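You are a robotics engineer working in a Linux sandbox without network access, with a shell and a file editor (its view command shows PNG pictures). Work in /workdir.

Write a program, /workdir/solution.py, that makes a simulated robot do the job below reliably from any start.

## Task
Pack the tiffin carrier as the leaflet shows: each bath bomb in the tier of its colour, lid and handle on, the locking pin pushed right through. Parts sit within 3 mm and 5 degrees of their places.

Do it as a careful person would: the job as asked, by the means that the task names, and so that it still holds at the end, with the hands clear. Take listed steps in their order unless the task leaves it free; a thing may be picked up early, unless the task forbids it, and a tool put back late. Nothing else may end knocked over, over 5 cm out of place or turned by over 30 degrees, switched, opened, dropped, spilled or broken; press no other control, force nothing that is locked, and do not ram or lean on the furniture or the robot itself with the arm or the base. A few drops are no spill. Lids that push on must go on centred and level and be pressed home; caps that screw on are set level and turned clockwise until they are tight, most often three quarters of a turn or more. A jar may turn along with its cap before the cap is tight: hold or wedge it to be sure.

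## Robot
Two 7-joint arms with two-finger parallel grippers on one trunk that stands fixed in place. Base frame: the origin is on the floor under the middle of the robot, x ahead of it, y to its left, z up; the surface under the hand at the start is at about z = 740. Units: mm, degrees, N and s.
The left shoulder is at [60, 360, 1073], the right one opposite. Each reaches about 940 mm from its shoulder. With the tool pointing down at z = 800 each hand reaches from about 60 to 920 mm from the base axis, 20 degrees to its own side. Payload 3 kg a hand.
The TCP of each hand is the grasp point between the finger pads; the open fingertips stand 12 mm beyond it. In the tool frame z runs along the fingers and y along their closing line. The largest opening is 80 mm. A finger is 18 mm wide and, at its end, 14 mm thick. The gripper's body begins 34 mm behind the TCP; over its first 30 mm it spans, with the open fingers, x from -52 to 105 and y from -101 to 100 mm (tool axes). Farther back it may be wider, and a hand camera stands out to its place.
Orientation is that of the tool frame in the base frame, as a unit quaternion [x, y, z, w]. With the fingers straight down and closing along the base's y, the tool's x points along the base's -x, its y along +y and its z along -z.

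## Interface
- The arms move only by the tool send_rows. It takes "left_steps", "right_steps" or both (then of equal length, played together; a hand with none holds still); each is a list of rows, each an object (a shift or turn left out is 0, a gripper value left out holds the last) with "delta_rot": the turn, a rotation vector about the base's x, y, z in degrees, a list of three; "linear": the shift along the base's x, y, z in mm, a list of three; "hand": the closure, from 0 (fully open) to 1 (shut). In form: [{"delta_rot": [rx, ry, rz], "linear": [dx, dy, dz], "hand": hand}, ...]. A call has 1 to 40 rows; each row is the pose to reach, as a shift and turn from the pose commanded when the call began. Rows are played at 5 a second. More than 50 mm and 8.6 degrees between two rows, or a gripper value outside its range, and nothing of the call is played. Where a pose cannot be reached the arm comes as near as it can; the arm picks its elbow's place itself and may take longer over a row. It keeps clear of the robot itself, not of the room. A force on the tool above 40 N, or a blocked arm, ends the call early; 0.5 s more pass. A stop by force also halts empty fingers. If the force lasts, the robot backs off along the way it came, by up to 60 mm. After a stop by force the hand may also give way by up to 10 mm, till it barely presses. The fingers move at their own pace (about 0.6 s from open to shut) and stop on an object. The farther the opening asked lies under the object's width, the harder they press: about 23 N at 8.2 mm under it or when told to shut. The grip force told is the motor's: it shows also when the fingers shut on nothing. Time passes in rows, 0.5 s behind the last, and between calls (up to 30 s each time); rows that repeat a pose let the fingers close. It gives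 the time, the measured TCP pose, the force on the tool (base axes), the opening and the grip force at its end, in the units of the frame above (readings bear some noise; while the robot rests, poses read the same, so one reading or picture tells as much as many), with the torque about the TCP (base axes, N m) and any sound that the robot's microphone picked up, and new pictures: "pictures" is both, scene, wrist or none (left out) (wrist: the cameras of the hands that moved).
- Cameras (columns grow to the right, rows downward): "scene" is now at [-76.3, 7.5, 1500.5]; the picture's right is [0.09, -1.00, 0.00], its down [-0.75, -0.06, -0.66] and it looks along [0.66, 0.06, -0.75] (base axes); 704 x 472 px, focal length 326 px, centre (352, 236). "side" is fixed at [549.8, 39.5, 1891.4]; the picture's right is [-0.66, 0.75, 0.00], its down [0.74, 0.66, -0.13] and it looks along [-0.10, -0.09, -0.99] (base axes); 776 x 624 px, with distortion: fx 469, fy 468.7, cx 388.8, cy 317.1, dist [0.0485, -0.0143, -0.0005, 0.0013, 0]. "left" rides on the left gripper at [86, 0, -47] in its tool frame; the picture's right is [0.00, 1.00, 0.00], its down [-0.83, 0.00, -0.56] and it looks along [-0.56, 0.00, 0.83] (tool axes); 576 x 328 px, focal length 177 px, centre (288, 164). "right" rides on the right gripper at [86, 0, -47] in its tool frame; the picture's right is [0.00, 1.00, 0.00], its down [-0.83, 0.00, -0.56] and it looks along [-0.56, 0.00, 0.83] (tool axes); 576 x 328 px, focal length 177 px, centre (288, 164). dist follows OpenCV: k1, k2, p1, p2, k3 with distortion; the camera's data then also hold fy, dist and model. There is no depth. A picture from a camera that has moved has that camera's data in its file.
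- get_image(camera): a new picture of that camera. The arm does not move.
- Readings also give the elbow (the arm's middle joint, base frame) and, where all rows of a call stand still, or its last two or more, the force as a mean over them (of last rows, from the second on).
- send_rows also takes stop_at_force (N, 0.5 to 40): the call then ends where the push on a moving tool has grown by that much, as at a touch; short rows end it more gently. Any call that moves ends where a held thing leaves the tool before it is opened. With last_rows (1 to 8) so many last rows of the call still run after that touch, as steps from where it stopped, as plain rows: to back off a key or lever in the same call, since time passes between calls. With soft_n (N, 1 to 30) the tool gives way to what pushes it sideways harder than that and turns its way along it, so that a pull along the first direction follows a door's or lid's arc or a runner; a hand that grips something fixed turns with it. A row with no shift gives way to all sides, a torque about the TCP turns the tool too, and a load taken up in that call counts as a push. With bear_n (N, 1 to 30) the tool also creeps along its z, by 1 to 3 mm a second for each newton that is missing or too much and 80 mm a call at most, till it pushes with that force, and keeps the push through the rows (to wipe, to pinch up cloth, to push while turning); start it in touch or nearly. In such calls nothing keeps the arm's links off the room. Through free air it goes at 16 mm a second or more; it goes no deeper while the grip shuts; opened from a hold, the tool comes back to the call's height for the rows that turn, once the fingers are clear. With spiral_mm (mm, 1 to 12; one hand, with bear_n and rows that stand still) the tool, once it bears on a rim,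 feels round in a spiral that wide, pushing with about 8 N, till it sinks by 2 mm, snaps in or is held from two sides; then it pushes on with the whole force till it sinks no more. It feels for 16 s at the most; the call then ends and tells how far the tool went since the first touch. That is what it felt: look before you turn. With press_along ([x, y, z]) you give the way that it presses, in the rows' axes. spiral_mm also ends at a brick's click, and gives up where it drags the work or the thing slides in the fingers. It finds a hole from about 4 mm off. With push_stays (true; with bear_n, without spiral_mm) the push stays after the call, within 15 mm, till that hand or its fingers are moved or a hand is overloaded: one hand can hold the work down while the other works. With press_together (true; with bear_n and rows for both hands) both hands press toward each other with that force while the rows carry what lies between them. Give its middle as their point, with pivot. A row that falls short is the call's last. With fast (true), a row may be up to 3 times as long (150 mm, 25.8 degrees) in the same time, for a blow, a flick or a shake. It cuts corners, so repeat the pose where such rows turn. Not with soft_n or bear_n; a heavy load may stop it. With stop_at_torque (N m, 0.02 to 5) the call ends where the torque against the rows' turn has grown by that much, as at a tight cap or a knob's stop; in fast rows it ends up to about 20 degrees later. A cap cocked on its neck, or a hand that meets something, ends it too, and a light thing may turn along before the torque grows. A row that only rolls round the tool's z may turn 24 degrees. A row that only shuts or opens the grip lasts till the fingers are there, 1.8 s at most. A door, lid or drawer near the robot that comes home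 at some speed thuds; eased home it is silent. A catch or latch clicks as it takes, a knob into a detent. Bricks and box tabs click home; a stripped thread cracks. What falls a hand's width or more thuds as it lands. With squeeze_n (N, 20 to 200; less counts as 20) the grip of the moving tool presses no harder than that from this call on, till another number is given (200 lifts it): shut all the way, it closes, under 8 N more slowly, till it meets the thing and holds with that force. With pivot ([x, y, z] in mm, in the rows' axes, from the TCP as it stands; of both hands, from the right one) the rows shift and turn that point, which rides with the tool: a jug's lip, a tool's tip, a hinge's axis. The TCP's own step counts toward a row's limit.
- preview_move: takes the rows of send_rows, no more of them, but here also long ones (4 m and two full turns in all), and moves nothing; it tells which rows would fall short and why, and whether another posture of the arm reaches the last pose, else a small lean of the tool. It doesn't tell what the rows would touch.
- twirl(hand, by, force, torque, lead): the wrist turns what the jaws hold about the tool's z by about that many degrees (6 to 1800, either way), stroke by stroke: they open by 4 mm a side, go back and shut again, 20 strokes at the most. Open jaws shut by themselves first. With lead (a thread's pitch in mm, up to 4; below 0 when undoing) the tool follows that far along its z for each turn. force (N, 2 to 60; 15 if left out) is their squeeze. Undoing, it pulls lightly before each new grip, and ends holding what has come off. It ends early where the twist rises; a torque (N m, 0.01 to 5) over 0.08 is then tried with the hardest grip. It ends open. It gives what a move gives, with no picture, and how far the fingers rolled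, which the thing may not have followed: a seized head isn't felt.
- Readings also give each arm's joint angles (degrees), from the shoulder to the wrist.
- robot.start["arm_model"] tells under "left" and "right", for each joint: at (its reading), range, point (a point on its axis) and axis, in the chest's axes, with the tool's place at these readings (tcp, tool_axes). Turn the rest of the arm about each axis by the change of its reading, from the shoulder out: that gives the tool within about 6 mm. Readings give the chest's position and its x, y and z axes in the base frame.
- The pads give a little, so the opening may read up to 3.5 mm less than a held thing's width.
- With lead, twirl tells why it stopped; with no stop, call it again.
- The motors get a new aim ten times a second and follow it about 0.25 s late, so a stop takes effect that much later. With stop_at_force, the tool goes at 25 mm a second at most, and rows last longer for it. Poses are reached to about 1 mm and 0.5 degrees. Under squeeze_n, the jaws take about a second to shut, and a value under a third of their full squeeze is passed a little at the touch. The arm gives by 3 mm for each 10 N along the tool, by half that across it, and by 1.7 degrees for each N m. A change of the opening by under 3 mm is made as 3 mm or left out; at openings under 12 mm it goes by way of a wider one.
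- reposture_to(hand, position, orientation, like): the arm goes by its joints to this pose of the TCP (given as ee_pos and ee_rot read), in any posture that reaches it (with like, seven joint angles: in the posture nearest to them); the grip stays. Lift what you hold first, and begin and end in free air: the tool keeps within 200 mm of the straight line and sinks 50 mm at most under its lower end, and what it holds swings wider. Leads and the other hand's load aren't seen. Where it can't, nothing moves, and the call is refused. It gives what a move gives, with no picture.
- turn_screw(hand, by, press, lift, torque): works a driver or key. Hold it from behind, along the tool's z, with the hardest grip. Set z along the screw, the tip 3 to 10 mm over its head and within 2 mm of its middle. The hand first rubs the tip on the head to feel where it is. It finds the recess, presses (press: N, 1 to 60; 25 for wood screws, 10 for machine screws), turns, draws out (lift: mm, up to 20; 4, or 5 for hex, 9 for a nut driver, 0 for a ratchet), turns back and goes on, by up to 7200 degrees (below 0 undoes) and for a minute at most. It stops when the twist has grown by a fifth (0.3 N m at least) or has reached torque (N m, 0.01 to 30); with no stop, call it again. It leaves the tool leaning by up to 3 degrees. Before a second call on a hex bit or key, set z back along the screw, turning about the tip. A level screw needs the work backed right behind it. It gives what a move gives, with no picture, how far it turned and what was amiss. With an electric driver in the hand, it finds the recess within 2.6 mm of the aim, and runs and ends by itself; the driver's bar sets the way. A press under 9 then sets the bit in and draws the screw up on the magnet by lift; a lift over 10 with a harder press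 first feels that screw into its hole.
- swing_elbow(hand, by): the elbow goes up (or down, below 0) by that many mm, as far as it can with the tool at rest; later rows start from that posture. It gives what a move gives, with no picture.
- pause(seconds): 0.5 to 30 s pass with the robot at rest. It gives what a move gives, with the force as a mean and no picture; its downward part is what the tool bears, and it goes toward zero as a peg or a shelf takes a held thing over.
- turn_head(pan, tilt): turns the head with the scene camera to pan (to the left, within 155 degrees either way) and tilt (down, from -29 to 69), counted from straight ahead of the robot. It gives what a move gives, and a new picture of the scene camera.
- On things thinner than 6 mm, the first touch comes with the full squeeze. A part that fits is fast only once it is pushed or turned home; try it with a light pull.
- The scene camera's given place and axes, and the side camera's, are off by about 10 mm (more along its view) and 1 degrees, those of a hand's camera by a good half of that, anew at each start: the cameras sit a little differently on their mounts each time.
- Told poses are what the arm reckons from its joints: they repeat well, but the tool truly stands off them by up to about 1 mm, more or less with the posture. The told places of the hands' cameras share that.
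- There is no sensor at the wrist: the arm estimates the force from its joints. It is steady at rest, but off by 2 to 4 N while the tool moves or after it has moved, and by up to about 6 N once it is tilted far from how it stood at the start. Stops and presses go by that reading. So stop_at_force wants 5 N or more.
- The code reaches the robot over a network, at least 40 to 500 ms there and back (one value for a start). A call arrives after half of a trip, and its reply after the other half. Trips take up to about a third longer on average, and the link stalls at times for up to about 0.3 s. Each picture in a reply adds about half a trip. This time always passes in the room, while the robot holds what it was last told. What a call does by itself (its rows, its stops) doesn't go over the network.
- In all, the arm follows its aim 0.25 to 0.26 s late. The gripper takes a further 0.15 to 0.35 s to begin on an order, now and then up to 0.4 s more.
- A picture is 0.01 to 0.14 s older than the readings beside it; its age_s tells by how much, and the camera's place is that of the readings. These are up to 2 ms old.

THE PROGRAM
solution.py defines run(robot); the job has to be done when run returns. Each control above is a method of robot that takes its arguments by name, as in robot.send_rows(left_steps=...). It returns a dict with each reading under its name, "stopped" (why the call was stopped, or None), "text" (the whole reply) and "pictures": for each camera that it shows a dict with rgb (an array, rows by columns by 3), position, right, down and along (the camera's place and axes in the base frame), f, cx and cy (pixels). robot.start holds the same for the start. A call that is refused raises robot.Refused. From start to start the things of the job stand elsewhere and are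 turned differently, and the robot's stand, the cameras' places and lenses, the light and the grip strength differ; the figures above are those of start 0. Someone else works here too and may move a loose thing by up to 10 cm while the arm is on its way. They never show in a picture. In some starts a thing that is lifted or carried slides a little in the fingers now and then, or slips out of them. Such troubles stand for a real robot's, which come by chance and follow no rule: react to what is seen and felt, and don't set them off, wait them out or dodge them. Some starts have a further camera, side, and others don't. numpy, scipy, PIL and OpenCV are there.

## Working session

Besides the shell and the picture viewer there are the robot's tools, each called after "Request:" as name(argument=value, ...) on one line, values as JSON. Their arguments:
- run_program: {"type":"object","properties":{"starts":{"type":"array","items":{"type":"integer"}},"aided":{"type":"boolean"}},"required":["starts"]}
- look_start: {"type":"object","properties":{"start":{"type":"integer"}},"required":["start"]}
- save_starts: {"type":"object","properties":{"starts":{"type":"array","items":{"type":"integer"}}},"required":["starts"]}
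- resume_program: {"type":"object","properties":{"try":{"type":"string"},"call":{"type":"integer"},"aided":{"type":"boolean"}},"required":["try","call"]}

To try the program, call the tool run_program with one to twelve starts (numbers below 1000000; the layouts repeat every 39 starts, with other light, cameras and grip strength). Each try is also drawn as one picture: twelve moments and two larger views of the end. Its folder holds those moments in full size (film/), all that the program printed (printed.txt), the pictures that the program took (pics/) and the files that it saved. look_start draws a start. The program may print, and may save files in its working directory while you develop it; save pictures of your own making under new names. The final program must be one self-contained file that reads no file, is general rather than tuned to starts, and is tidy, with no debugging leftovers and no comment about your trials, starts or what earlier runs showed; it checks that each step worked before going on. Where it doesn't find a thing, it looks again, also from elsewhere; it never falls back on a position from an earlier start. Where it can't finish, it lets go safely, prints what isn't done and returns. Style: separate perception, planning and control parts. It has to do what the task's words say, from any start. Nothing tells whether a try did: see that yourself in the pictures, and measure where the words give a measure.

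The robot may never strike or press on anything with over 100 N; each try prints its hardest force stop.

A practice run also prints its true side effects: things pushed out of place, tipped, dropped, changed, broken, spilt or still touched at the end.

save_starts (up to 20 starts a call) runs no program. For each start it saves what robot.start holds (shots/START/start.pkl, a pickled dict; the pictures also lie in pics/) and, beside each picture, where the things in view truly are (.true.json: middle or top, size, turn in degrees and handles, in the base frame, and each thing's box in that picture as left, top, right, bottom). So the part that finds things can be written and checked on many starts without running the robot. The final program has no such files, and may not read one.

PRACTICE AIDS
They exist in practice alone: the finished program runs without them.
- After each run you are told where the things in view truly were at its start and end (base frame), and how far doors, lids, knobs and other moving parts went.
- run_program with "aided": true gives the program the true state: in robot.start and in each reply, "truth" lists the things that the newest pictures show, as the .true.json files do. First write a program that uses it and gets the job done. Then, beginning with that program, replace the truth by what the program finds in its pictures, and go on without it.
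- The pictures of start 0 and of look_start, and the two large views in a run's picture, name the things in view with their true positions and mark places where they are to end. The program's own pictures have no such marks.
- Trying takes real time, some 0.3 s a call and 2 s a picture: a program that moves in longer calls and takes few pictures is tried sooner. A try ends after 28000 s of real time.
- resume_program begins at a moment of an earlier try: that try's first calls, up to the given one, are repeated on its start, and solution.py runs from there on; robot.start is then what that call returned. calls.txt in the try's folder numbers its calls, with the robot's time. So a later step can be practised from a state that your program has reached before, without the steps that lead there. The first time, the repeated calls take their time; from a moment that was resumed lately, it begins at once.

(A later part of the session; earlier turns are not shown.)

```bash
cd /workdir && cat src/c_perception.py; cat dev/x6.py; cat dev/tail.py
```

```text
# ======================================================================================
# Perception
# ======================================================================================

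# Each material's hues, as (log red/green, log green/blue) less the table's own.
PALETTE = {
    "table": [(0.0, 0.0)],
    "green": [(-0.91, 0.13), (-0.68, 0.0)],
    "blue": [(-0.72, -0.66), (-0.55, -0.53)],
    "pink": [(0.5, -0.55), (0.25, -0.46)],
    "brass": [(-0.1, 0.46), (0.15, 0.5), (-0.05, 0.8)],
    "red": [(0.75, -0.45), (1.0, -0.4)],
    "grip": [(0.2, -0.12), (0.35, -0.1)],
    "white": [(-0.26, -0.23)],
    "wood": [(-0.03, 0.17)],
}
GLOSS = PALETTE["brass"] + [(-0.15, 0.16)]  # yellow with the sheen of a rim; it serves only to follow an outline
LOOKS_LIKE = {"yellow": "brass", "steel": "white", "paper": "white"}
CONFUSED_WITH = {"pink": ("red",), "brass": ("wood",), "gloss": ("brass", "wood")}


def sample(image, pixels, border=0.0):
    """The image's values at pixel positions of any shape, interpolated."""
    flat = pixels.reshape(-1, 2).astype(np.float32)
    width = 1024
    grid = np.zeros(((len(flat) // width + 1) * width, 2), np.float32)
    grid[:len(flat)] = flat
    values = cv2.remap(image, grid.reshape(-1, width, 2), None, cv2.INTER_LINEAR, borderValue=(border,) * 3)
    return values.reshape((-1,) + image.shape[2:])[:len(flat)].reshape(pixels.shape[:-1] + image.shape[2:])


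class Eye:
    """What is known of one hand's camera: how it really sits on its mount, and how it shows the table's colour."""

    def __init__(self):
        self.correction = np.eye(4)
        self.table_hues = []


class View:
    """One picture of a hand's camera, with the state of both hands at that moment."""

    def __init__(self, picture, eye, hand, tools, openings):
        axes = np.column_stack([picture["right"], picture["down"], picture["along"]])
        self.told = pose(picture["position"], Rotation.from_matrix(axes).as_matrix())
        self.focal, self.middle = picture["f"], np.array([picture["cx"], picture["cy"]]) - 0.5
        self.rgb = np.asarray(picture["rgb"], np.float32)
        self.eye, self.hand, self.tools, self.openings = eye, hand, tools, openings
        self.arm_error = np.zeros(6)
        if len(eye.table_hues) < 6:
            hue = self.hue()
            brown = hue[(np.abs(hue - (0.36, 0.32)) < 0.22).all(-1)]
            if len(brown) > 0.15 * hue[..., 0].size:
                eye.table_hues.append(np.median(brown, 0))

    @property
    def camera(self):
        return self.told @ self.eye.correction

    def nudge(self, step):
        """Corrects the told pose of the hand that took the picture."""
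        motion = moved(self.told, step) @ inv(self.told)
        self.told, self.tools[self.hand] = motion @ self.told, motion @ self.tools[self.hand]
        self.arm_error = self.arm_error + step

    def place(self, thing):
        return thing.placed(self.tools)

    def project(self, points):
        return self.pixels(carry(inv(self.camera), points))

    def pixels(self, local):
        pixels = local[..., :2] / np.maximum(local[..., 2:], 1.0) * self.focal + self.middle
        return np.where(local[..., 2:] > 10, pixels, -1e3)

    def rays(self, pixels):
        flat = np.column_stack([(pixels - self.middle) / self.focal, np.ones(len(pixels))])
        return unit(flat @ self.camera[:3, :3].T)

    @cached_property
    def open_sight(self):
        """1 where the picture isn't covered by the camera's own hand."""
        mask = np.ones(self.rgb.shape[:2], np.float32)
        for solid in fingers(round(self.openings[self.hand])):
            outline = cv2.convexHull(self.project(carry(self.tools[self.hand], solid.corners)).astype(np.int32))
            cv2.fillConvexPoly(mask, outline, 0.0)
        mask[-16:] = 0
        return cv2.erode(mask, np.ones((5, 5)), borderValue=0)

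    def hue(self):
        logs = np.log(cv2.GaussianBlur(self.rgb, (0, 0), 0.7) + 4)
        return logs[..., :2] - logs[..., 1:]

    @cached_property
    def maps(self):
        """For each material, how much each pixel looks like it, from 0 to 255."""
        red, blue = cv2.split(self.hue() - np.median(self.eye.table_hues or [(0.3, 0.32)], 0).astype(np.float32))
        gaps, maps = {name: np.minimum.reduce([cv2.magnitude(red - a, blue - b) for a, b in hues])
                      for name, hues in dict(PALETTE, gloss=GLOSS).items()}, {}
        for name, gap in gaps.items():
            rival = np.minimum.reduce([gaps[other] for other in set(PALETTE) - {name, *CONFUSED_WITH.get(name, ())}])
            maps[name] = np.clip(0.5 + (rival - gap) / 0.2, 0, 1) * self.open_sight
        maps["white"] *= np.clip((self.rgb.mean(-1) - 25) / 85, 0, 1)  # black has the same hue
        return {name: (255 * values).astype(np.uint8) for name, values in maps.items()}

    def shows(self, material, pixels):
        """How much the picture looks like the material at these positions, from 0 to 1."""
        return sample(self.maps[LOOKS_LIKE.get(material, material)], pixels) / np.float32(255)

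    def trace(self, pixels, things):
        """The range and the material of what the models put at each pixel."""
        rays, eye = self.rays(pixels), self.camera[:3, 3]
        ranges, materials = np.full(len(rays), np.inf), np.full(len(rays), "", "U8")
        bodies = [(thing.solids, self.place(thing)) for thing in things]
        bodies += [(hand_solids(self.openings[hand]), tool) for hand, tool in self.tools.items() if hand != self.hand]
        for solids, frame in bodies:
            local_eye, local_rays = carry(inv(frame), eye), rays @ frame[:3, :3]
            for solid in solids:
                hits = solid.first_hit(local_eye, local_rays)
                materials[hits < ranges] = LOOKS_LIKE.get(solid.material, solid.material)
                ranges = np.minimum(ranges, hits)
        return ranges, materials


class Contour:
    """The stretches of a thing's outline that one view should show against some other material."""

    def __init__(self, view, thing, things):
        self.view, self.thing = view, thing
        frame, camera = view.place(thing), view.camera
        pieces = [solid.outline(carry(inv(frame), camera[:3, 3]), view.focal) for solid in thing.solids]
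        local, tangents, outward = (np.vstack(part) for part in zip(*pieces))
        owners = np.repeat(np.arange(len(pieces)), [len(piece[0]) for piece in pieces])
        materials = np.array([LOOKS_LIKE.get(solid.material, solid.material) for solid in thing.solids])[owners]
        points = carry(frame, local)
        pixels = view.project(points)
        along = unit(view.project(carry(frame, local + 0.1 * tangents)) - pixels)
        normals = along[:, ::-1] * (1, -1)
        normals *= np.sign(((view.project(carry(frame, local + 0.1 * outward)) - pixels) * normals).sum(1))[:, None]
        keep = np.flatnonzero(sample(view.open_sight, pixels) > 0.99) if len(pixels) else []
        if len(keep):
            own_range = norm(points[keep] - camera[:3, 3], axis=1)
            probes = np.vstack([pixels[keep] + reach * normals[keep] for reach in (-0.4, 1.0, 2.5)])
            ranges, seen = (v.reshape(3, -1) for v in view.trace(probes, things))
            in_front = ranges < own_range - 4
            visible = (seen[0] == materials[keep]) & ~(in_front[0] & in_front[1])
            keep = keep[visible & (seen[1:] != materials[keep]).all(0) & ~in_front[1:].any(0)]
        self.local, self.normals = local[keep], normals[keep]
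        self.materials = np.array([solid.material.replace("yellow", "gloss") for solid in thing.solids])[owners[keep]]

    def __len__(self):
        return len(self.local)

    def contrast(self, pixels, reach):
        """How much more the inner side of each outline point looks like its material than the outer side."""
        result = np.zeros(pixels.shape[:-1], np.float32)
        for name in np.unique(self.materials):
            mine = self.materials == name
            at, step = pixels[..., mine, :], self.normals[mine] * reach
            result[..., mine] = self.view.shows(name, at - step) - self.view.shows(name, at + step)
        return result

    def measure(self, reach):
        """Looks across the outline for the picture's edge. Gives its offset in pixels, and a weight."""
        pixels = self.view.project(carry(self.view.place(self.thing), self.local))
        steps = np.arange(-reach - 1.5, reach + 1.6, 0.5)
        line = pixels[:, None] + steps[:, None] * self.normals[:, None]
        sideways = self.normals[:, None, ::-1] * (1, -1)
        colours = sum(sample(self.view.rgb, line + k * sideways) for k in (-1, 0, 1)) / 3
        slopes = (colours[:, 4:] + colours[:, 3:-1] - colours[:, 1:-3] - colours[:, :-4]) / 2
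        slopes /= colours.mean(1, keepdims=True) + 12
        shade = slopes.mean(-1)
        strength = np.sqrt(((slopes - shade[..., None]) ** 2).sum(-1) + (0.5 * shade) ** 2)
        likeness = self.contrast(line[:, 2:-2].transpose(1, 0, 2), 1.5).T
        left, peak, right = strength[:, :-2], strength[:, 1:-1], strength[:, 2:]
        weights = (peak >= left) * (peak > right) * np.clip(peak / 0.08, 0, 1) * np.clip(likeness[:, 1:-1] * 2, 0, 1)
        best = (weights * np.sqrt(peak) / (1 + (steps[3:-3] / reach) ** 2)).argmax(1)
        left, peak, right, weights = (v[np.arange(len(best)), best] for v in (left, peak, right, weights))
        fine = np.clip(0.25 * (right - left) / np.maximum(2 * peak - left - right, 1e-6), -0.25, 0.25)
        return steps[3:-3][best] + fine, weights

    def gradients(self):
        """The outline points in the base frame, and the pixels that each moves outward per mm along the base's axes."""
        camera = self.view.camera
        points = carry(self.view.place(self.thing), self.local)
        local = carry(inv(camera), points)
        depth_part = -(self.normals * local[:, :2]).sum(1) / local[:, 2]
        return points, (np.column_stack([self.normals, depth_part]) * self.view.focal / local[:, 2:]) @ camera[:3, :3].T


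def levers(points, gradients, frame, origin):
    """Pixels per mm and per degree of a motion about the origin, in the axes of the frame."""
    turning = np.radians(np.cross(points - origin, gradients))
    return np.hstack([gradients @ frame[:3, :3], turning @ frame[:3, :3]])



def experiment(p):
    """Normal work, but loads are let slip at random, to practise the recovery."""
    rig, sc = p.rig, p.scene; rng = np.random.default_rng(int(abs(rig.reading["left_ee_pos"][0] * 1000 + rig.reading["right_ee_pos"][1] * 10) + rig.reading["pictures"]["scene"]["position"][0] * 10 + 9999) if rig.reading.get("pictures", {}).get("scene") else 1)
    follow = rig.follow; drops = _N.setdefault("drops", []); rate = globals().get("RATE", 0.012)
    def new_follow(hand, poses, **o):
        load = sc.held()
        if load and load.parent == hand and not o:
            for k, t in enumerate(poses):
                height = carry(t @ load.pose, load.corners)[:, 2].min() - TABLE
                if height > 45 and rng.random() < rate * (1.5 if load not in sc.tiers else 1):
                    steps = [difference(x, rig.aims[hand]) for x in leg(rig.aims[hand], poses[0]) + poses[1:k + 3]]
                    rows = [{"linear": s[:3].tolist(), "delta_rot": s[3:].tolist()} for s in steps]
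                    for r in rows[-3:]: r["hand"] = 1 - min(80, max(12, rig.openings[hand] + 6)) / 80
                    rig.send(hand, rows); rig.aims[hand] = rig.tools[hand]; rig.robot.pause(seconds=1.5); rig.grip(hand, 0); rig.view(hand)
                    T = _truths(); b = T.get(load.name.replace("tier", "bath bomb")) if load in sc.tiers and sc.members(load)[1:] else None
                    drops.append(f"{_N['calls']}:{load.name.split()[-1]} h{height:.0f} T{T.get(load.name, {}).get('tilt')}" + (f" b{b['tilt']}" if b else "")); _log("  INJECT", drops[-1])
                    return False
        return follow(hand, poses, **o)
    rig.follow = new_follow
    try: Packer.work(p)
    finally: _print("drops", drops); rig.follow = follow; _N["troubles"] = _N.get("troubles", [])[-3:]; _N["moves"] = []


# ---------------- development instrumentation ----------------
import time as _time, traceback as _tb, pickle as _pk, base64 as _b64, functools as _ft
np.set_printoptions(suppress=True, linewidth=200, precision=1)
_LOG = open("log.txt", "w"); _N = {"calls": 0, "pics": 0}; _P = []; _VIEWS = []
def _log(*a): _print(f"[{_N['calls']}]", *a, file=_LOG, flush=True)
class _Count:
    def __init__(s, r): s._r = r; s.start = r.start; s.Refused = r.Refused
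    def __getattr__(s, n):
        f = getattr(s._r, n)
        def g(**k):
            _N["calls"] += 1; out = f(**k)
            if n == "get_image": _N["pics"] += 1
            if out.get("stopped"): _log("  STOPPED", n, out["stopped"][:90])
            if out.get("truth"): _N["truth"] = out["truth"]
            m = [l for l in out.get("text", "").splitlines() if "sound" in l.lower() or "heard" in l.lower()]
            if m: _log("  SOUND", m)
            return out
        return g
def _wrap(cls, name, before=None, after=None):
    f = getattr(cls, name)
    @_ft.wraps(f)
    def g(self, *a, **k):
        if before: before(self, *a, **k)
        t = _time.process_time(); r = f(self, *a, **k)
        if after: after(self, r, _time.process_time() - t, *a, **k)
        return r
    setattr(cls, name, g)
def _rel(t):
    p = _P[0]
    if t.parent in HANDS: return f"{t}@{t.parent} slip {difference(t.pose @ p.grasp.tool, np.eye(4))}"
    return f"{t}@{t.parent} {t.pose[:3,3]} yaw {bearing(t.pose[:,0]):.1f} tilt {angle_between(t.pose[:3,2],Z):.1f}"
def _state(p):
    return dict(things={t.name: (str(t.parent), t.pose) for t in p.scene.things}, eyes={h: (e.correction, e.table_hues) for h, e in p.rig.eyes.items()},
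                fallen=[t.name for t in p.fallen], grasp=p.grasp and tuple(p.grasp), model=p.rig.arm_model, calls=_N["calls"], chest=(p.rig.reading["chest position"], p.rig.reading["chest axes"]))
def _save(p): _pk.dump(_state(p), open(f"state{_N['calls']}.pkl", "wb"))
def _restore(p, st):
    by = {t.name: t for t in p.scene.things}; by.update({"None": None, "left": "left", "right": "right"})
    for n, (par, po) in st["things"].items(): by[n].parent, by[n].pose, by[n].gripped = by[par], po, po
    for h, (c, hu) in st["eyes"].items(): p.rig.eyes[h].correction, p.rig.eyes[h].table_hues = c, hu
    p.fallen = {by[n] for n in st.get("fallen", ["pink tier"])}
    p.grasp = st["grasp"] and Grasp(*st["grasp"]); _N["calls"] = st["calls"]
def _truths():
    t = _N.get("truth") or []
    if isinstance(t, dict): t = t.get("things", list(t.values()))
    return {x["name"].replace("tiffin ", ""): x for x in t}
def _err(t):
    x = _truths().get(t.name)
    if not x or not t.known: return ""
    P = _P[0].placed(t); c = carry(P, (t.corners.min(0) + t.corners.max(0)) / 2)
    return f" ERR {c - x['centre']}" + ("" if t.twins is ROUND else f" {wrap(bearing(P[:, 0]) - x['yaw'], 180):.1f}") + (f" T{x['tilt']}" if x["tilt"] else "")
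_LAST = {}
def _view_after(s, v, t, hand):
    v.index = _N["pics"]; _VIEWS.append(dict(index=v.index, hand=hand, tools=dict(v.tools), openings=v.openings, calls=_N["calls"], before=_state(_P[0]), truth=_truths()))
    by = {x.name: x for x in _P[0].scene.things}
    for n, x in _truths().items():
        th = by.get(n); now = np.array([*x["centre"], x["yaw"], x["tilt"]])
        if th is None or th.holder is not None or th.parent is not None: _LAST.pop(n, None); continue
        if n in _LAST and (norm(now[:3] - _LAST[n][:3]) > 4 or abs(wrap(now[3] - _LAST[n][3])) > 4):
            _log("  TRUEMOVE", n, _LAST[n], "->", now, "tool", v.tools[hand][:3, 3]); _N.setdefault("moves", []).append(f"{_N['calls']}:{n}:{norm(now[:3] - _LAST[n][:3]):.0f}")
        _LAST[n] = now
def _measure_after(s, r, t, views, x):
    _log("    pic", [v.index for v in views], f"{_rel(x)} sup %.2f/%d" % s.scene.support(views, x) + _err(x))
    for v in views: _VIEWS[v.index - 1]["after"] = _state(s)
def _slide_after(s, r, t, hand, target, guard=None):
    if guard: _log("    slide", r, "miss", difference(target, s.tools[hand]), "F", np.array(s.reading[hand + "_contact_force"]))
def _note(s, r, t, views, x, *a, **k): _VIEWS[(views[-1] if isinstance(views, list) else views).index - 1]["after"] = _state(_P[0])
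_wrap(Rig, "view", after=_view_after)
_wrap(Rig, "slide", after=_slide_after)
_wrap(Rig, "grip", after=lambda s, r, t, h, o: _log("    grip", h, round(o, 1), "->", r, s.reading[h + "_grasp_force"]))
_wrap(Rig, "reposture", after=lambda s, r, t, h, j: _log("    reposture", h, s.joints(h)))
_wrap(Packer, "measure", after=_measure_after)
_wrap(Packer, "go", after=lambda s, r, t, h, tool: _log("  go" if r else "  NOROUTE", h, tool[:3, 3].round(), f"{t:.1f}s", s.rig.miss(h, tool), s.rig.joints(h).round().astype(int), "dq", np.abs(s.rig.joints(h) - s.planner.posture(h, tool)).max().round()))
_wrap(Packer, "advance", before=lambda s, st: (_save(s), _pk.dump(_VIEWS, open("views.pkl", "wb")), _log("ADVANCE", st.part, st.part.parent, list(s.astray))), after=lambda s, r, t, st: _log(f"  cpu {t:.0f}s", *([seated(st), _err(st.part)] if st.part.parent is st.target else [])))
_wrap(Packer, "align", before=lambda s, st, stop, *a: _log("  align", stop[:3, 3]), after=lambda s, r, t, st, stop, *a: _log("    left", difference(s.planner.goal(st, stop), s.placed(st.part))))
_wrap(Packer, "compare", after=lambda s, r, t, st, drag=None: st.target and (np.ndim(drag) or st.part is s.scene.pin) and _log("    at", (inv(s.placed(st.target)) @ s.placed(st.part))[:3, 3], _err(st.target), *([_rel(st.part), _err(st.part)] if st.part is s.scene.pin else [])))
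_wrap(Packer, "lose", before=lambda s, t, *a: _log("  LOSE", t, _truths().get(t.name)))
_wrap(Scene, "find_in_hand", after=lambda s, r, t, v, p: _log("    FIND_IN_HAND", p, r))
_wrap(Scene, "find", after=lambda s, r, t, v, x, *a, **k: _N.get("surveyed") and _log("    FIND", [w.index for w in v], x, r, _err(x)))
_wrap(Scene, "find_fallen", after=lambda s, r, t, v, x, *a, **k: _log("    FALLEN", [w.index for w in v], _rel(x), round(r, 2), _err(x), f"{t:.0f}s"))
_wrap(Scene, "find_in_tier", after=lambda s, r, t, v, x, tier: (_note(s, r, t, v, x), _log("    in_tier", v.index, tier, r, x.pose[:2, 3], _err(x))))
_wrap(Scene, "track", after=lambda s, r, t, v, x, *a: isinstance(x.parent, Thing) and (_note(s, r, t, v, x), _log("    track", [w.index for w in v], _rel(x), "sup %.2f/%d" % s.support(v, x), _err(x))))
_wrap(Packer, "survey", after=lambda s, r, t: (_N.update(surveyed=1), _log(f"survey {t:.0f}s", *[difference(e.correction, np.eye(4)) for e in s.rig.eyes.values()], *["\n   " + _rel(x) for x in s.scene.known()])))
_init = Trouble.__init__
def _ti(s, *a): _init(s, *a); _log("  TROUBLE", *a); _N.setdefault("troubles", []).append(f"{_N['calls']}:{a[0].replace('the ','').replace('bath ','')[:44]}")
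Trouble.__init__ = _ti
import builtins; _print = builtins.print
def print(*a): _log("  PRINT", *a) if not str(a[0]).startswith("Trying") else None
def run(robot):
    st = _pk.loads(_b64.b64decode(RESUME)) if RESUME else None
    r = _Count(robot)
    if st: r.start = dict(robot.start, arm_model=st["model"])
    if st and "left_ee_pos" not in r.start: r.start.update(robot.pause(seconds=0.5))
    p = Packer(r); _P.append(p)
    if st: _restore(p, st); p.survey = lambda: None; _N["surveyed"] = 1
    try:
        try: (experiment if "experiment" in globals() else Packer.work)(p)
        except Trouble: pass
        p.finish()
    except Exception: _log(_tb.format_exc()); _print("EXC", _tb.format_exc().splitlines()[-1][:150])
    _pk.dump(_VIEWS, open("views.pkl", "wb")); _save(p)
    _print("calls", _N["calls"], "pics", _N["pics"], "undone", [s.part for s in p.steps if not seated(s)][:3], "troubles", _N.get("troubles", [])[:8], "moves", _N.get("moves", [])[:5])
_wrap(Planner, "route", after=lambda s, r, t, h, e: r and _log("    route", h, s.rig.tools[h][:3, 3].round(), *[l[-1][:3, 3].round() for l in r], [len(l) for l in r], f"{t:.0f}s"))
_wrap(Rig, "raise_elbow", after=lambda s, r, t, h, by: _log("    elbow", h, round(by), np.array(_P[0].planner.twist(h)), s.joints(h).round().astype(int)))
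_wrap(Packer, "measure_load", after=lambda s, r, t, views: _measure_after(s, r, t, views, s.scene.held()))
```

```bash
cd /workdir && F='slide True\|cpu\|elbow\|left \[\|reposture\|route\| go \|align\| at \|SOUND\|track'; cat dev/lg.sh; dev/lg.sh 053_start160 100 175 "$F" 170 | head -70
```

```text
#!/bin/bash
# lg.sh run from to : compact log
awk -v a=$2 -v b=$3 '{n=$1; gsub(/[][]/,"",n); if (n+0>=a && n+0<=b) print}' runs/$1/log.txt | sed -E 's/  +/ /g; s/bath //g; s/\[ /[/g; s/ \]/]/g; s/ [0-9.]+s / /; s/@None//g; s/ tilt 0.0//g; s/-0\. /0 /g; s/0\. /0 /g' | grep -v "${4:-slide True}" | cut -c1-${5:-190}
[100] grip left 16 -> 16.4 0.1
[102] pic [27] green tier [650.8 399.6 740.] yaw 121.5 sup 0.85/136 ERR [-1.2 0.6 0.] -0.5
[102] in_tier 27 green tier True [2. -1.] ERR [-1.4 -0.2 -0.8]
[104] pic [27, 28] green tier [651. 399.5 740.] yaw 121.6 sup 0.89/275 ERR [-1. 0.5 0.] -0.4
[106] grip left 0 -> 3.1 31.1
[108] pic [29] green tier@left slip [0.3 0 0.3 1.1 0.1 0.4] sup 0.89/143 ERR [-1. 0.1 -0.1] 0.5 T1
[112] grip left 0 -> 0.0 23.7
[113] TRUEMOVE leaflet [803. 2. 873. -94. 0.] -> [810 0 873. -95. 0.] tool [658.7 108.1 863.6]
[113] INJECT 113:tier h79 T0 b0
[113] LOSE green tier {'name': 'green tier', 'centre': [664.0, 157.0, 759.0], 'size': [108.0, 88.0, 38.0], 'yaw': 108.0, 'tilt': 0, 'foot_top_z': [740.0, 778.0]}
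[113] TROUBLE the green tier has left the fingers
[113] ADVANCE green tier None [green tier]
[120] FIND [31, 32] green tier 0.8820754716981132 ERR [-1. -0.1 0.] 0.2
[120] ADVANCE green tier None []
[121] grip left 16 -> 16.1 0.0
[123] pic [33] green tier [662.7 157. 740.] yaw -71.9 sup 0.83/133 ERR [-1.3 0 0.] 0.1
[123] in_tier 33 green tier True [8.5 -0.5] ERR [-1.2 -0.2 -0.8]
[123] TROUBLE an earlier step has come undone
[123] ADVANCE green bomb green tier []
[123] LOSE green tier {'name': 'green tier', 'centre': [664.0, 157.0, 759.0], 'size': [108.0, 88.0, 38.0], 'yaw': 108.0, 'tilt': 0, 'foot_top_z': [740.0, 778.0]}
[123] TROUBLE the green tier can't be taken as it seems to lie
[123] ADVANCE green bomb green tier [green tier]
[127] FIND [34, 35] green tier 0.9362745098039216 ERR [-1.1 -0.1 -0.] -0.0
[127] ADVANCE green bomb green tier []
[127] LOSE green tier {'name': 'green tier', 'centre': [664.0, 157.0, 759.0], 'size': [108.0, 88.0, 38.0], 'yaw': 108.0, 'tilt': 0, 'foot_top_z': [740.0, 778.0]}
[127] TROUBLE the green tier can't be taken as it seems to lie
[127] ADVANCE green bomb green tier [green tier]
[131] FIND [36, 37] green tier 0.9411764705882353 ERR [-1.2 -0.2 0.] -0.0
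[131] ADVANCE green bomb green tier []
[131] LOSE green tier {'name': 'green tier', 'centre': [664.0, 157.0, 759.0], 'size': [108.0, 88.0, 38.0], 'yaw': 108.0, 'tilt': 0, 'foot_top_z': [740.0, 778.0]}
[131] TROUBLE the green tier can't be taken as it seems to lie
[131] ADVANCE green bomb green tier [green tier]
[135] FIND [38, 39] green tier 0.946078431372549 ERR [-1.1 -0.3 0.] 0.0
[135] ADVANCE green bomb green tier []
[135] LOSE green tier {'name': 'green tier', 'centre': [664.0, 157.0, 759.0], 'size': [108.0, 88.0, 38.0], 'yaw': 108.0, 'tilt': 0, 'foot_top_z': [740.0, 778.0]}
[135] TROUBLE the green tier can't be taken as it seems to lie
[135] ADVANCE green bomb green tier [green tier]
[139] FIND [40, 41] green tier 0.9261083743842364 ERR [-1.3 -0.2 -0.] -0.1
[139] ADVANCE green bomb green tier []
[139] LOSE green tier {'name': 'green tier', 'centre': [664.0, 157.0, 759.0], 'size': [108.0, 88.0, 38.0], 'yaw': 108.0, 'tilt': 0, 'foot_top_z': [740.0, 778.0]}
[139] TROUBLE the green tier can't be taken as it seems to lie
[139] ADVANCE green bomb green tier [green tier]
[146] FIND [42, 43] green tier 0.9264705882352942 ERR [-1.1 -0.2 0.] 0.1
[146] ADVANCE green bomb green tier []
[146] LOSE green tier {'name': 'green tier', 'centre': [664.0, 157.0, 759.0], 'size': [108.0, 88.0, 38.0], 'yaw': 108.0, 'tilt': 0, 'foot_top_z': [740.0, 778.0]}
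[146] TROUBLE the green tier can't be taken as it seems to lie
[146] ADVANCE green bomb green tier [green tier]
[150] FIND [44, 45] green tier 0.9408866995073891 ERR [-1.4 -0.2 0.] 0.0
[150] ADVANCE green bomb green tier []
[150] LOSE green tier {'name': 'green tier', 'centre': [664.0, 157.0, 759.0], 'size': [108.0, 88.0, 38.0], 'yaw': 108.0, 'tilt': 0, 'foot_top_z': [740.0, 778.0]}
[150] TROUBLE the green tier can't be taken as it seems to lie
[150] ADVANCE green tier None [green tier]
[155] FIND [46, 47] green tier 0.94 ERR [-1.3 -0.2 0.] -0.0
[155] ADVANCE green tier None []
[156] grip left 16 -> 16.1 0.0
[159] pic [48] green tier [663. 157. 740.] yaw 108.1 sup 0.83/133 ERR [-1. 0 0.] 0.1
[159] in_tier 48 green tier True [-8.5 0.5] ERR [-0.8 -0.2 -0.8]
[161] pic [48, 49] green tier [662.9 156.7 740.] yaw 108.2 sup 0.85/269 ERR [-1.1 -0.3 0.] 0.2
[163] grip left 0 -> 3.1 31.1
[165] pic [50] green tier@left slip [0.2 -0.1 2.2 0.5 0.2 0.5] sup 0.88/142 ERR [-0.2 0 -1.] 0.1 T1
[169] pic [51] frame [404.1 64.4 740.] yaw 97.2 sup 0.88/75 ERR [0.1 0.4 -0.1] 0.2
[169] pic [51] green tier@left slip [-0.2 0.4 1.7 1.2 0 0.4] sup 0.88/142 ERR [0 -0.1 -1.3] 0.4 T1
[171] pic [52] frame [403.6 64.5 740.] yaw 97.2 sup 0.90/84 ERR [-0.4 0.5 -0.1] 0.2
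[171] pic [52] green tier@left slip [-0.2 0.4 2.1 1.5 -0.1 0.4] sup 0.89/128 ERR [0.1 -0.1 -1.1] 0.5
[173] pic [53] green tier@left slip [-0.2 0.3 1.9 1.6 -0.2 0.3] sup 0.82/117 ERR [0.1 -0.2 -1.] 0.5 T1
[175] pic [54] green tier@left slip [0.3 -0.1 0.9 1.5 0 0.5] sup 0.79/101 ERR [-0.5 0.2 -0.] 0.3
```

```bash
cd /workdir && F='slide True\|cpu\|elbow\|left \[\|reposture\|route\| go \|align\| at \|SOUND\|track'; dev/lg.sh 053_start166 80 140 "$F" 170 | head -60; ls runs | tail -12
```

```text
[81] pic [24] green tier [565.3 338.9 740.] yaw 91.5 sup 0.84/125 ERR [0.3 -0.1 0.] 0.5
[84] grip left 51.1 -> 51.0 0.0
[86] grip left 40 -> 40.0 0.0
[88] in_tier 26 green tier True [-1. 0.] ERR [0.3 -0.2 -0.8]
[88] ADVANCE green tier None []
[89] grip left 16 -> 16.0 0.2
[92] pic [27] green tier [565.2 338.9 740.] yaw 91.5 sup 0.91/134 ERR [0.2 -0.1 0.] 0.5
[92] in_tier 27 green tier True [-1. 0.] ERR [0.2 -0.1 -0.8]
[94] pic [27, 28] green tier [565.1 338.6 740.] yaw 91.5 sup 0.91/270 ERR [0.1 -0.4 0.] 0.5
[96] grip left 0 -> 3.4 29.9
[98] pic [29] green tier@left slip [-0.2 -0.5 0.2 0 -0.1 0.1] sup 0.86/140 ERR [0.1 -0.4 0.] 0.5
[102] grip left 0 -> 0.0 22.4
[103] INJECT 103:tier h177 T4 b4
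[103] LOSE green tier {'name': 'green tier', 'centre': [553.0, 106.0, 762.0], 'size': [108.0, 88.0, 38.0], 'yaw': 43.0, 'tilt': 4, 'foot_top_z': [739.0, 785.0]}
[103] TROUBLE the green tier has left the fingers
[103] ADVANCE green tier None [green tier]
[111] FIND [31, 32] green tier 0.9137931034482759 ERR [-0.2 0.6 -3.] 0.8 T4
[111] ADVANCE green tier None []
[112] grip left 16 -> 16.0 0.0
[117] pic [33] green tier [552.4 105.5 740.] yaw -136.4 sup 0.73/92 ERR [-0.6 -0.5 -3.] 0.6 T4
[117] in_tier 33 green tier True [-5. 11.] ERR [-0.4 0 -3.8] T4
[117] TROUBLE an earlier step has come undone
[117] ADVANCE green bomb green tier []
[117] LOSE green tier {'name': 'green tier', 'centre': [553.0, 106.0, 762.0], 'size': [108.0, 88.0, 38.0], 'yaw': 43.0, 'tilt': 4, 'foot_top_z': [739.0, 785.0]}
[117] TROUBLE the green tier can't be taken as it seems to lie
[117] ADVANCE green bomb green tier [green tier]
[124] FIND [34, 35] green tier 0.8648648648648649 ERR [1. 0.4 -3.] 0.6 T4
[124] ADVANCE green bomb green tier []
[124] LOSE green tier {'name': 'green tier', 'centre': [553.0, 106.0, 762.0], 'size': [108.0, 88.0, 38.0], 'yaw': 43.0, 'tilt': 4, 'foot_top_z': [739.0, 785.0]}
[124] TROUBLE the green tier can't be taken as it seems to lie
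[124] ADVANCE green bomb green tier [green tier]
[129] FIND [36, 37] green tier 0.8272727272727273 ERR [1. 0.2 -3.] 0.9 T4
[129] ADVANCE green bomb green tier []
[129] LOSE green tier {'name': 'green tier', 'centre': [553.0, 106.0, 762.0], 'size': [108.0, 88.0, 38.0], 'yaw': 43.0, 'tilt': 4, 'foot_top_z': [739.0, 785.0]}
[129] TROUBLE the green tier can't be taken as it seems to lie
[129] ADVANCE green bomb green tier [green tier]
[134] FIND [38, 39] green tier 0.8108108108108109 ERR [1.1 0.2 -3.] 0.5 T4
[134] ADVANCE green bomb green tier []
[134] LOSE green tier {'name': 'green tier', 'centre': [553.0, 106.0, 762.0], 'size': [108.0, 88.0, 38.0], 'yaw': 43.0, 'tilt': 4, 'foot_top_z': [739.0, 785.0]}
[134] TROUBLE the green tier can't be taken as it seems to lie
[134] ADVANCE green bomb green tier [green tier]
052_start158
052_start159
053_start160
053_start161
053_start162
053_start163
053_start164
053_start165
053_start166
053_start167
053_start168
053_start169
```

```bash
cd /workdir && cat dev/t_bomb.py; cat dev/ed.py; cat dev/build.py; ls dev; grep -h "TRUEMOVE leaflet" runs/04*/log.txt runs/05*/log.txt | cut -c1-150
```

```text
import sys,glob,pickle,re,numpy as np
np.set_printoptions(precision=1,suppress=True,linewidth=200)
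allf=[]
for r in sys.argv[1:]:
  for d in sorted(glob.glob(f'runs/{r}_*')):
    try: V=pickle.load(open(d+'/views.pkl','rb'))
    except Exception: continue
    out=[]
    for c in ('green','yellow','pink','blue'):
        tab,frm,bel_t,bel_f=[],[],None,None
        for v in V:
            T=v['truth']; b,t=T.get(c+' bath bomb'),T.get(c+' tier'); st=v.get('after',v['before'])['things']
            if st[c+' bath bomb'][0]!=c+' tier': 
                if not frm: tab=[]
                continue
            if b and t:
                e=np.subtract(b['centre'],t['centre'])[:2]
                a=np.radians(t['yaw']); e=np.array([[np.cos(a),np.sin(a)],[-np.sin(a),np.cos(a)]])@e
                if st[c+' tier'][0]=='None': tab.append(e); bel_t=np.hypot(*st[c+' bath bomb'][1][:2,3])
                elif st[c+' tier'][0]=='frame': frm.append(e); bel_f=np.hypot(*st[c+' bath bomb'][1][:2,3])
        if tab and frm:
            f=np.linalg.norm(np.mean(frm,0)); allf.append((np.linalg.norm(np.mean(tab,0)),bel_t,f,bel_f)); out.append('%.1f(%.1f)>%.1f(%.1f)'%allf[-1]+('!' if f>2.4 else ' '))
    print(d[5:].ljust(14),*out)
A=np.array(allf); print(len(A),'mean',A.mean(0),'true final >2.5:',(A[:,2]>2.5).mean().round(2),'>3:',(A[:,2]>3).mean().round(2))
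def sub(f,a,b):
    f='/workdir/'+f if '/' in f else __import__('glob').glob(f'/workdir/src/{f}*.py')[0]
    s=open(f).read(); assert s.count(a)==1,(f,a,s.count(a)); open(f,'w').write(s.replace(a,b))
def cut(name, a, b, new=''):
    f=__import__('glob').glob(f'/workdir/src/{name}*.py')[0]; s=open(f).read(); i=s.index(a); j=s.index(b,i) if b else len(s); open(f,'w').write(s[:i]+new+s[j:])
import sys,glob,base64,pickle
# build.py final | dev [state.pkl] [experiment.py]
s="\n\n\n".join(open(f).read().strip("\n") for f in sorted(glob.glob('/workdir/src/[a-z]_*.py')))+"\n"
if sys.argv[1]=='dev':
    r=''
    for a in sys.argv[2:]:
        if a.endswith('.pkl'): r=base64.b64encode(open(a,'rb').read()).decode()
    s+=f"\nRESUME={r!r}\n"+open('/workdir/dev/tail.py').read()
    for a in sys.argv[2:]:
        if a.endswith('.py'): s+=open(a).read()
compile(s,'solution.py','exec'); open('/workdir/solution.py','w').write(s); print(len(s.splitlines()),'lines')
a.png
b.png
ba0.py
build.py
cal0.pkl
chroma.py
colstat.py
common.py
dimfit.py
e1.py
e2.py
e3.py
e4.py
e5.py
e6.py
e7.py
e8.py
ed.py
found0.pkl
found11.pkl
found16.pkl
found18.pkl
found19.pkl
found24.pkl
found27.pkl
found3.pkl
found34.pkl
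found37.pkl
found4.pkl
found6.pkl
lg.sh
lib0.py
lib1.py
list.py
m0.png
m1.png
models_dev.py
mont.py
p0.txt
p1.txt
rv.py
show.py
t2.py
t_arm.py
t_bomb.py
t_bomb2.py
t_bomb3.py
t_bomb4.py
t_cal.py
t_clear.py
t_fall.py
t_find.py
t_fit.py
t_hand.py
t_leaf.py
t_leaf2.py
t_null.py
t_off.py
t_ov.py
t_over.py
t_over2.py
t_pin.py
t_pin2.py
t_pin3.py
t_plan.py
t_r2.py
t_r3.py
t_r4.py
t_reach.py
t_reach2.py
t_rel.py
t_route.py
t_slip.py
t_stick.py
t_survey.py
t_tip.py
t_w.py
t_why.py
t_why2.py
t_yaw.py
tail.py
x1.py
x2.py
x3.py
x4.py
x5.py
x6.py
[101]   TRUEMOVE leaflet [789.  44. 873. -92.   0.] -> [798.  44. 873. -92.   0.] tool [588.5  15.  941.5]
[106]   TRUEMOVE leaflet [789.  44. 873. -92.   0.] -> [798.  44. 873. -92.   0.] tool [ 611.7   56.7 1012.3]
[113]   TRUEMOVE leaflet [803.   2. 873. -94.   0.] -> [810.   0. 873. -95.   0.] tool [658.7 108.1 863.6]
```

```bash
cd /workdir && F='slide True\|cpu\|elbow\|left \[\|reposture\|route\| go \|align\| at \|SOUND\|track\|ADVANCE'; dev/lg.sh 053_start164 160 215 "$F" 150 | head -50; cat dev/show.py
```

```text
[163] pic [48] green tier [519.2 -40.6 740.] yaw 179.8 sup 0.93/129 ERR [-0.8 -0.6 0.] -0.2
[163] in_tier 48 green tier True [-1.5 1.5] ERR [-0.3 -1.1 -0.8]
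[165] pic [48, 49] green tier [519.4 -40.8 740.] yaw 179.8 sup 0.95/260 ERR [-0.6 -0.8 0.] -0.2
[167] grip right 0 -> 3.2 25.7
[169] pic [50] green tier@right slip [-0.4 -0.1 0.6 0.9 0.3 -0.8] sup 0.89/135 ERR [-0.6 -0.1 -0.3] 0.6 T1
[173] grip right 0 -> 0.0 19.3
[174] INJECT 174:tier h78 T7 b7
[174] LOSE green tier {'name': 'green tier', 'centre': [571.0, -138.0, 763.0], 'size': [108.0, 88.0, 38.0], 'yaw': 177.0, 'tilt': 7, 'foot_top_z': [73
[174] TROUBLE the green tier has left the fingers
[179] FIND [52, 53] green tier 0.8248175182481752 ERR [0.6 1. -4.] 4.7 T7
[180] grip right 16 -> 16.0 0.0
[182] FIND [54] green tier 0.0 ERR [1.9 -0.2 -4.] 0.8 T7
[182] pic [54] green tier [572.9 -138.2 740.] yaw 177.8 sup 0.43/127 ERR [1.9 -0.2 -4.] 0.8 T7
[182] in_tier 54 green tier True [2. 3.] ERR [0.8 0.9 -4.8] T7
[182] TROUBLE an earlier step has come undone
[183] grip right 44 -> 44.0 0.0
[185] FIND [55] green tier 0.0 ERR [1.4 0.6 -4.] 3.2 T7
[185] pic [55] green tier [572.4 -137.4 740.] yaw -179.8 sup 0.38/146 ERR [1.4 0.6 -4.] 3.2 T7
[185] in_tier 55 green tier True [2. 2.5] ERR [0.4 2.1 -4.8] T7
[187] FIND [56] green tier 0.0 ERR [1.3 0.5 -4.] 3.5 T7
[187] pic [55, 56] green tier [572.3 -137.5 740.] yaw -179.5 sup 0.45/276 ERR [1.3 0.5 -4.] 3.5 T7
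[188] STOPPED send_rows stopped in row 6 (right hand): the force on the tool changed by as much as was asked; the 
[188] slide False miss [-1.2 1. -3.7 0.3 0 0.4] F [0.4 -1.1 1.5]
[189] TROUBLE the hand met something on its way to the green bomb
[190] grip right 44 -> 44.0 0.0
[192] FIND [57] green tier 0.0 ERR [0.6 0.5 -4.] 3.4 T7
[192] pic [57] green tier [572.6 -137.5 740.] yaw -179.6 sup 0.34/148 ERR [0.6 0.5 -4.] 3.4 T7
[192] in_tier 57 green tier True [2.5 3.] ERR [0.1 1.5 -4.8] T7
[194] FIND [58] green tier 0.0 ERR [0.7 0.3 -4.] 3.5 T7
[194] pic [57, 58] green tier [572.7 -137.7 740.] yaw -179.5 sup 0.41/280 ERR [0.7 0.3 -4.] 3.5 T7
[196] grip right 51.4 -> 50.2 0.0
[197] STOPPED send_rows stopped in row 2 (right hand): the force on the tool changed by as much as was asked; the 
[197] slide False miss [-0.8 -0.2 -13.9 0.3 0.5 0.1] F [-1.4 -0.3 1.6]
[198] grip right 0 -> 0.0 19.4
[199] grip right 44 -> 44.4 0.0
[200] TROUBLE the fingers missed the green bomb
[201] grip right 44 -> 44.4 0.1
[204] TRUEMOVE handle [722. -224. 782. -140 5.] -> [734. -244. 750 -131. 94.] tool [572.7 -137.2 828.7]
[204] FIND [59] green tier 0.48 ERR [0.1 1.8 -4.] 3.2 T7
[204] pic [59] green tier [573.1 -137.2 740.] yaw -178.8 sup 0.40/145 ERR [0.1 1.8 -4.] 3.2 T7
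[204] in_tier 59 green tier True [8.5 3.] ERR [-0.3 0.6 -3.8] T7
[204] TROUBLE the green bomb has moved
[208] FIND [60, 61] handle 0.8806818181818182 ERR [-0.4 0 -1.2] 0.0 T94
[209] grip right 44 -> 44.4 0.3
[211] pic [62] green tier [572.8 -137. 740.] yaw 179.9 sup 0.45/146 ERR [-0.2 2. -4.] 1.9 T7
[211] in_tier 62 green tier True [7.5 4.] ERR [0.3 0 -3.8] T7
[213] FIND [63] green tier 0.0 ERR [-0.5 1.7 -4.] 2.2 T7
[213] pic [62, 63] green tier [572.5 -137.3 740.] yaw -179.8 sup 0.43/291 ERR [-0.5 1.7 -4.] 2.2 T7
[215] grip right 51.4 -> 50.3 0.0
# show.py run index[:thing,thing] ... [opts sc=2 cols=3 when=after full=1 raw=1]
exec(open('/workdir/dev/common.py').read())
def restore(sc,eyes,st):
    by={t.name:t for t in sc.things}; by.update({'None':None,'left':'left','right':'right'})
    for n,(par,po) in st['things'].items(): by[n].parent,by[n].pose,by[n].gripped=by[par],po,po
    for h,(c,hu) in st['eyes'].items(): eyes[h].correction,eyes[h].table_hues=c,hu
    return by
def load(run,i,when='after',sc=None,eyes=None):
    RR=pickle.load(open(f'runs/{run}/views.pkl','rb')); R=RR[i-1]
    fs=sorted((f for f in glob.glob(f'runs/{run}/pics/*.png') if re.search('left|right',f) and '/000_' not in f),key=lambda f:int(f.split('/')[-1].split('_')[0])); f=fs[i-1-len(RR)]
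    if sc is None:
        sc=Scene(); eyes={h:Eye() for h in HANDS}; restore(sc,eyes,R.get(when,R['before']))
    j=json.load(open(f.replace('.png','.json'))); j['rgb']=np.array(Image.open(f).convert('RGB'))
    return View(j,eyes[R['hand']],R['hand'],R['tools'],R['openings']),sc,eyes
def named(sc,n): return [t for t in sc.things if all(w in t.name for w in n.split('_'))][0]
if __name__=='__main__' and 'show' in sys.argv[0]:
    o=dict(a.split('=') for a in sys.argv[2:] if '=' in a); ims=[]
    for a in sys.argv[2:]:
        if '=' in a: continue
        i,*n=a.split(':'); v,sc,_=load(sys.argv[1],int(i),o.get('when','after'))
        th=[named(sc,x) for x in n[0].split(',')] if n else sc.known()
        if 'raw' in o: th=[]
        im=overlay(v,sc,th,sc=float(o.get('sc',2)),full=not n or 'full' in o,gain=float(o.get('gain',1.3)))
        if 'box' in o: im=im.crop([float(x)*float(o.get('sc',2)) for x in o['box'].split(',')])
        ImageDraw.Draw(im).text((2,2),i,fill=(255,255,0)); ims.append(im)
    sheet(ims,int(o.get('cols',3)))
```

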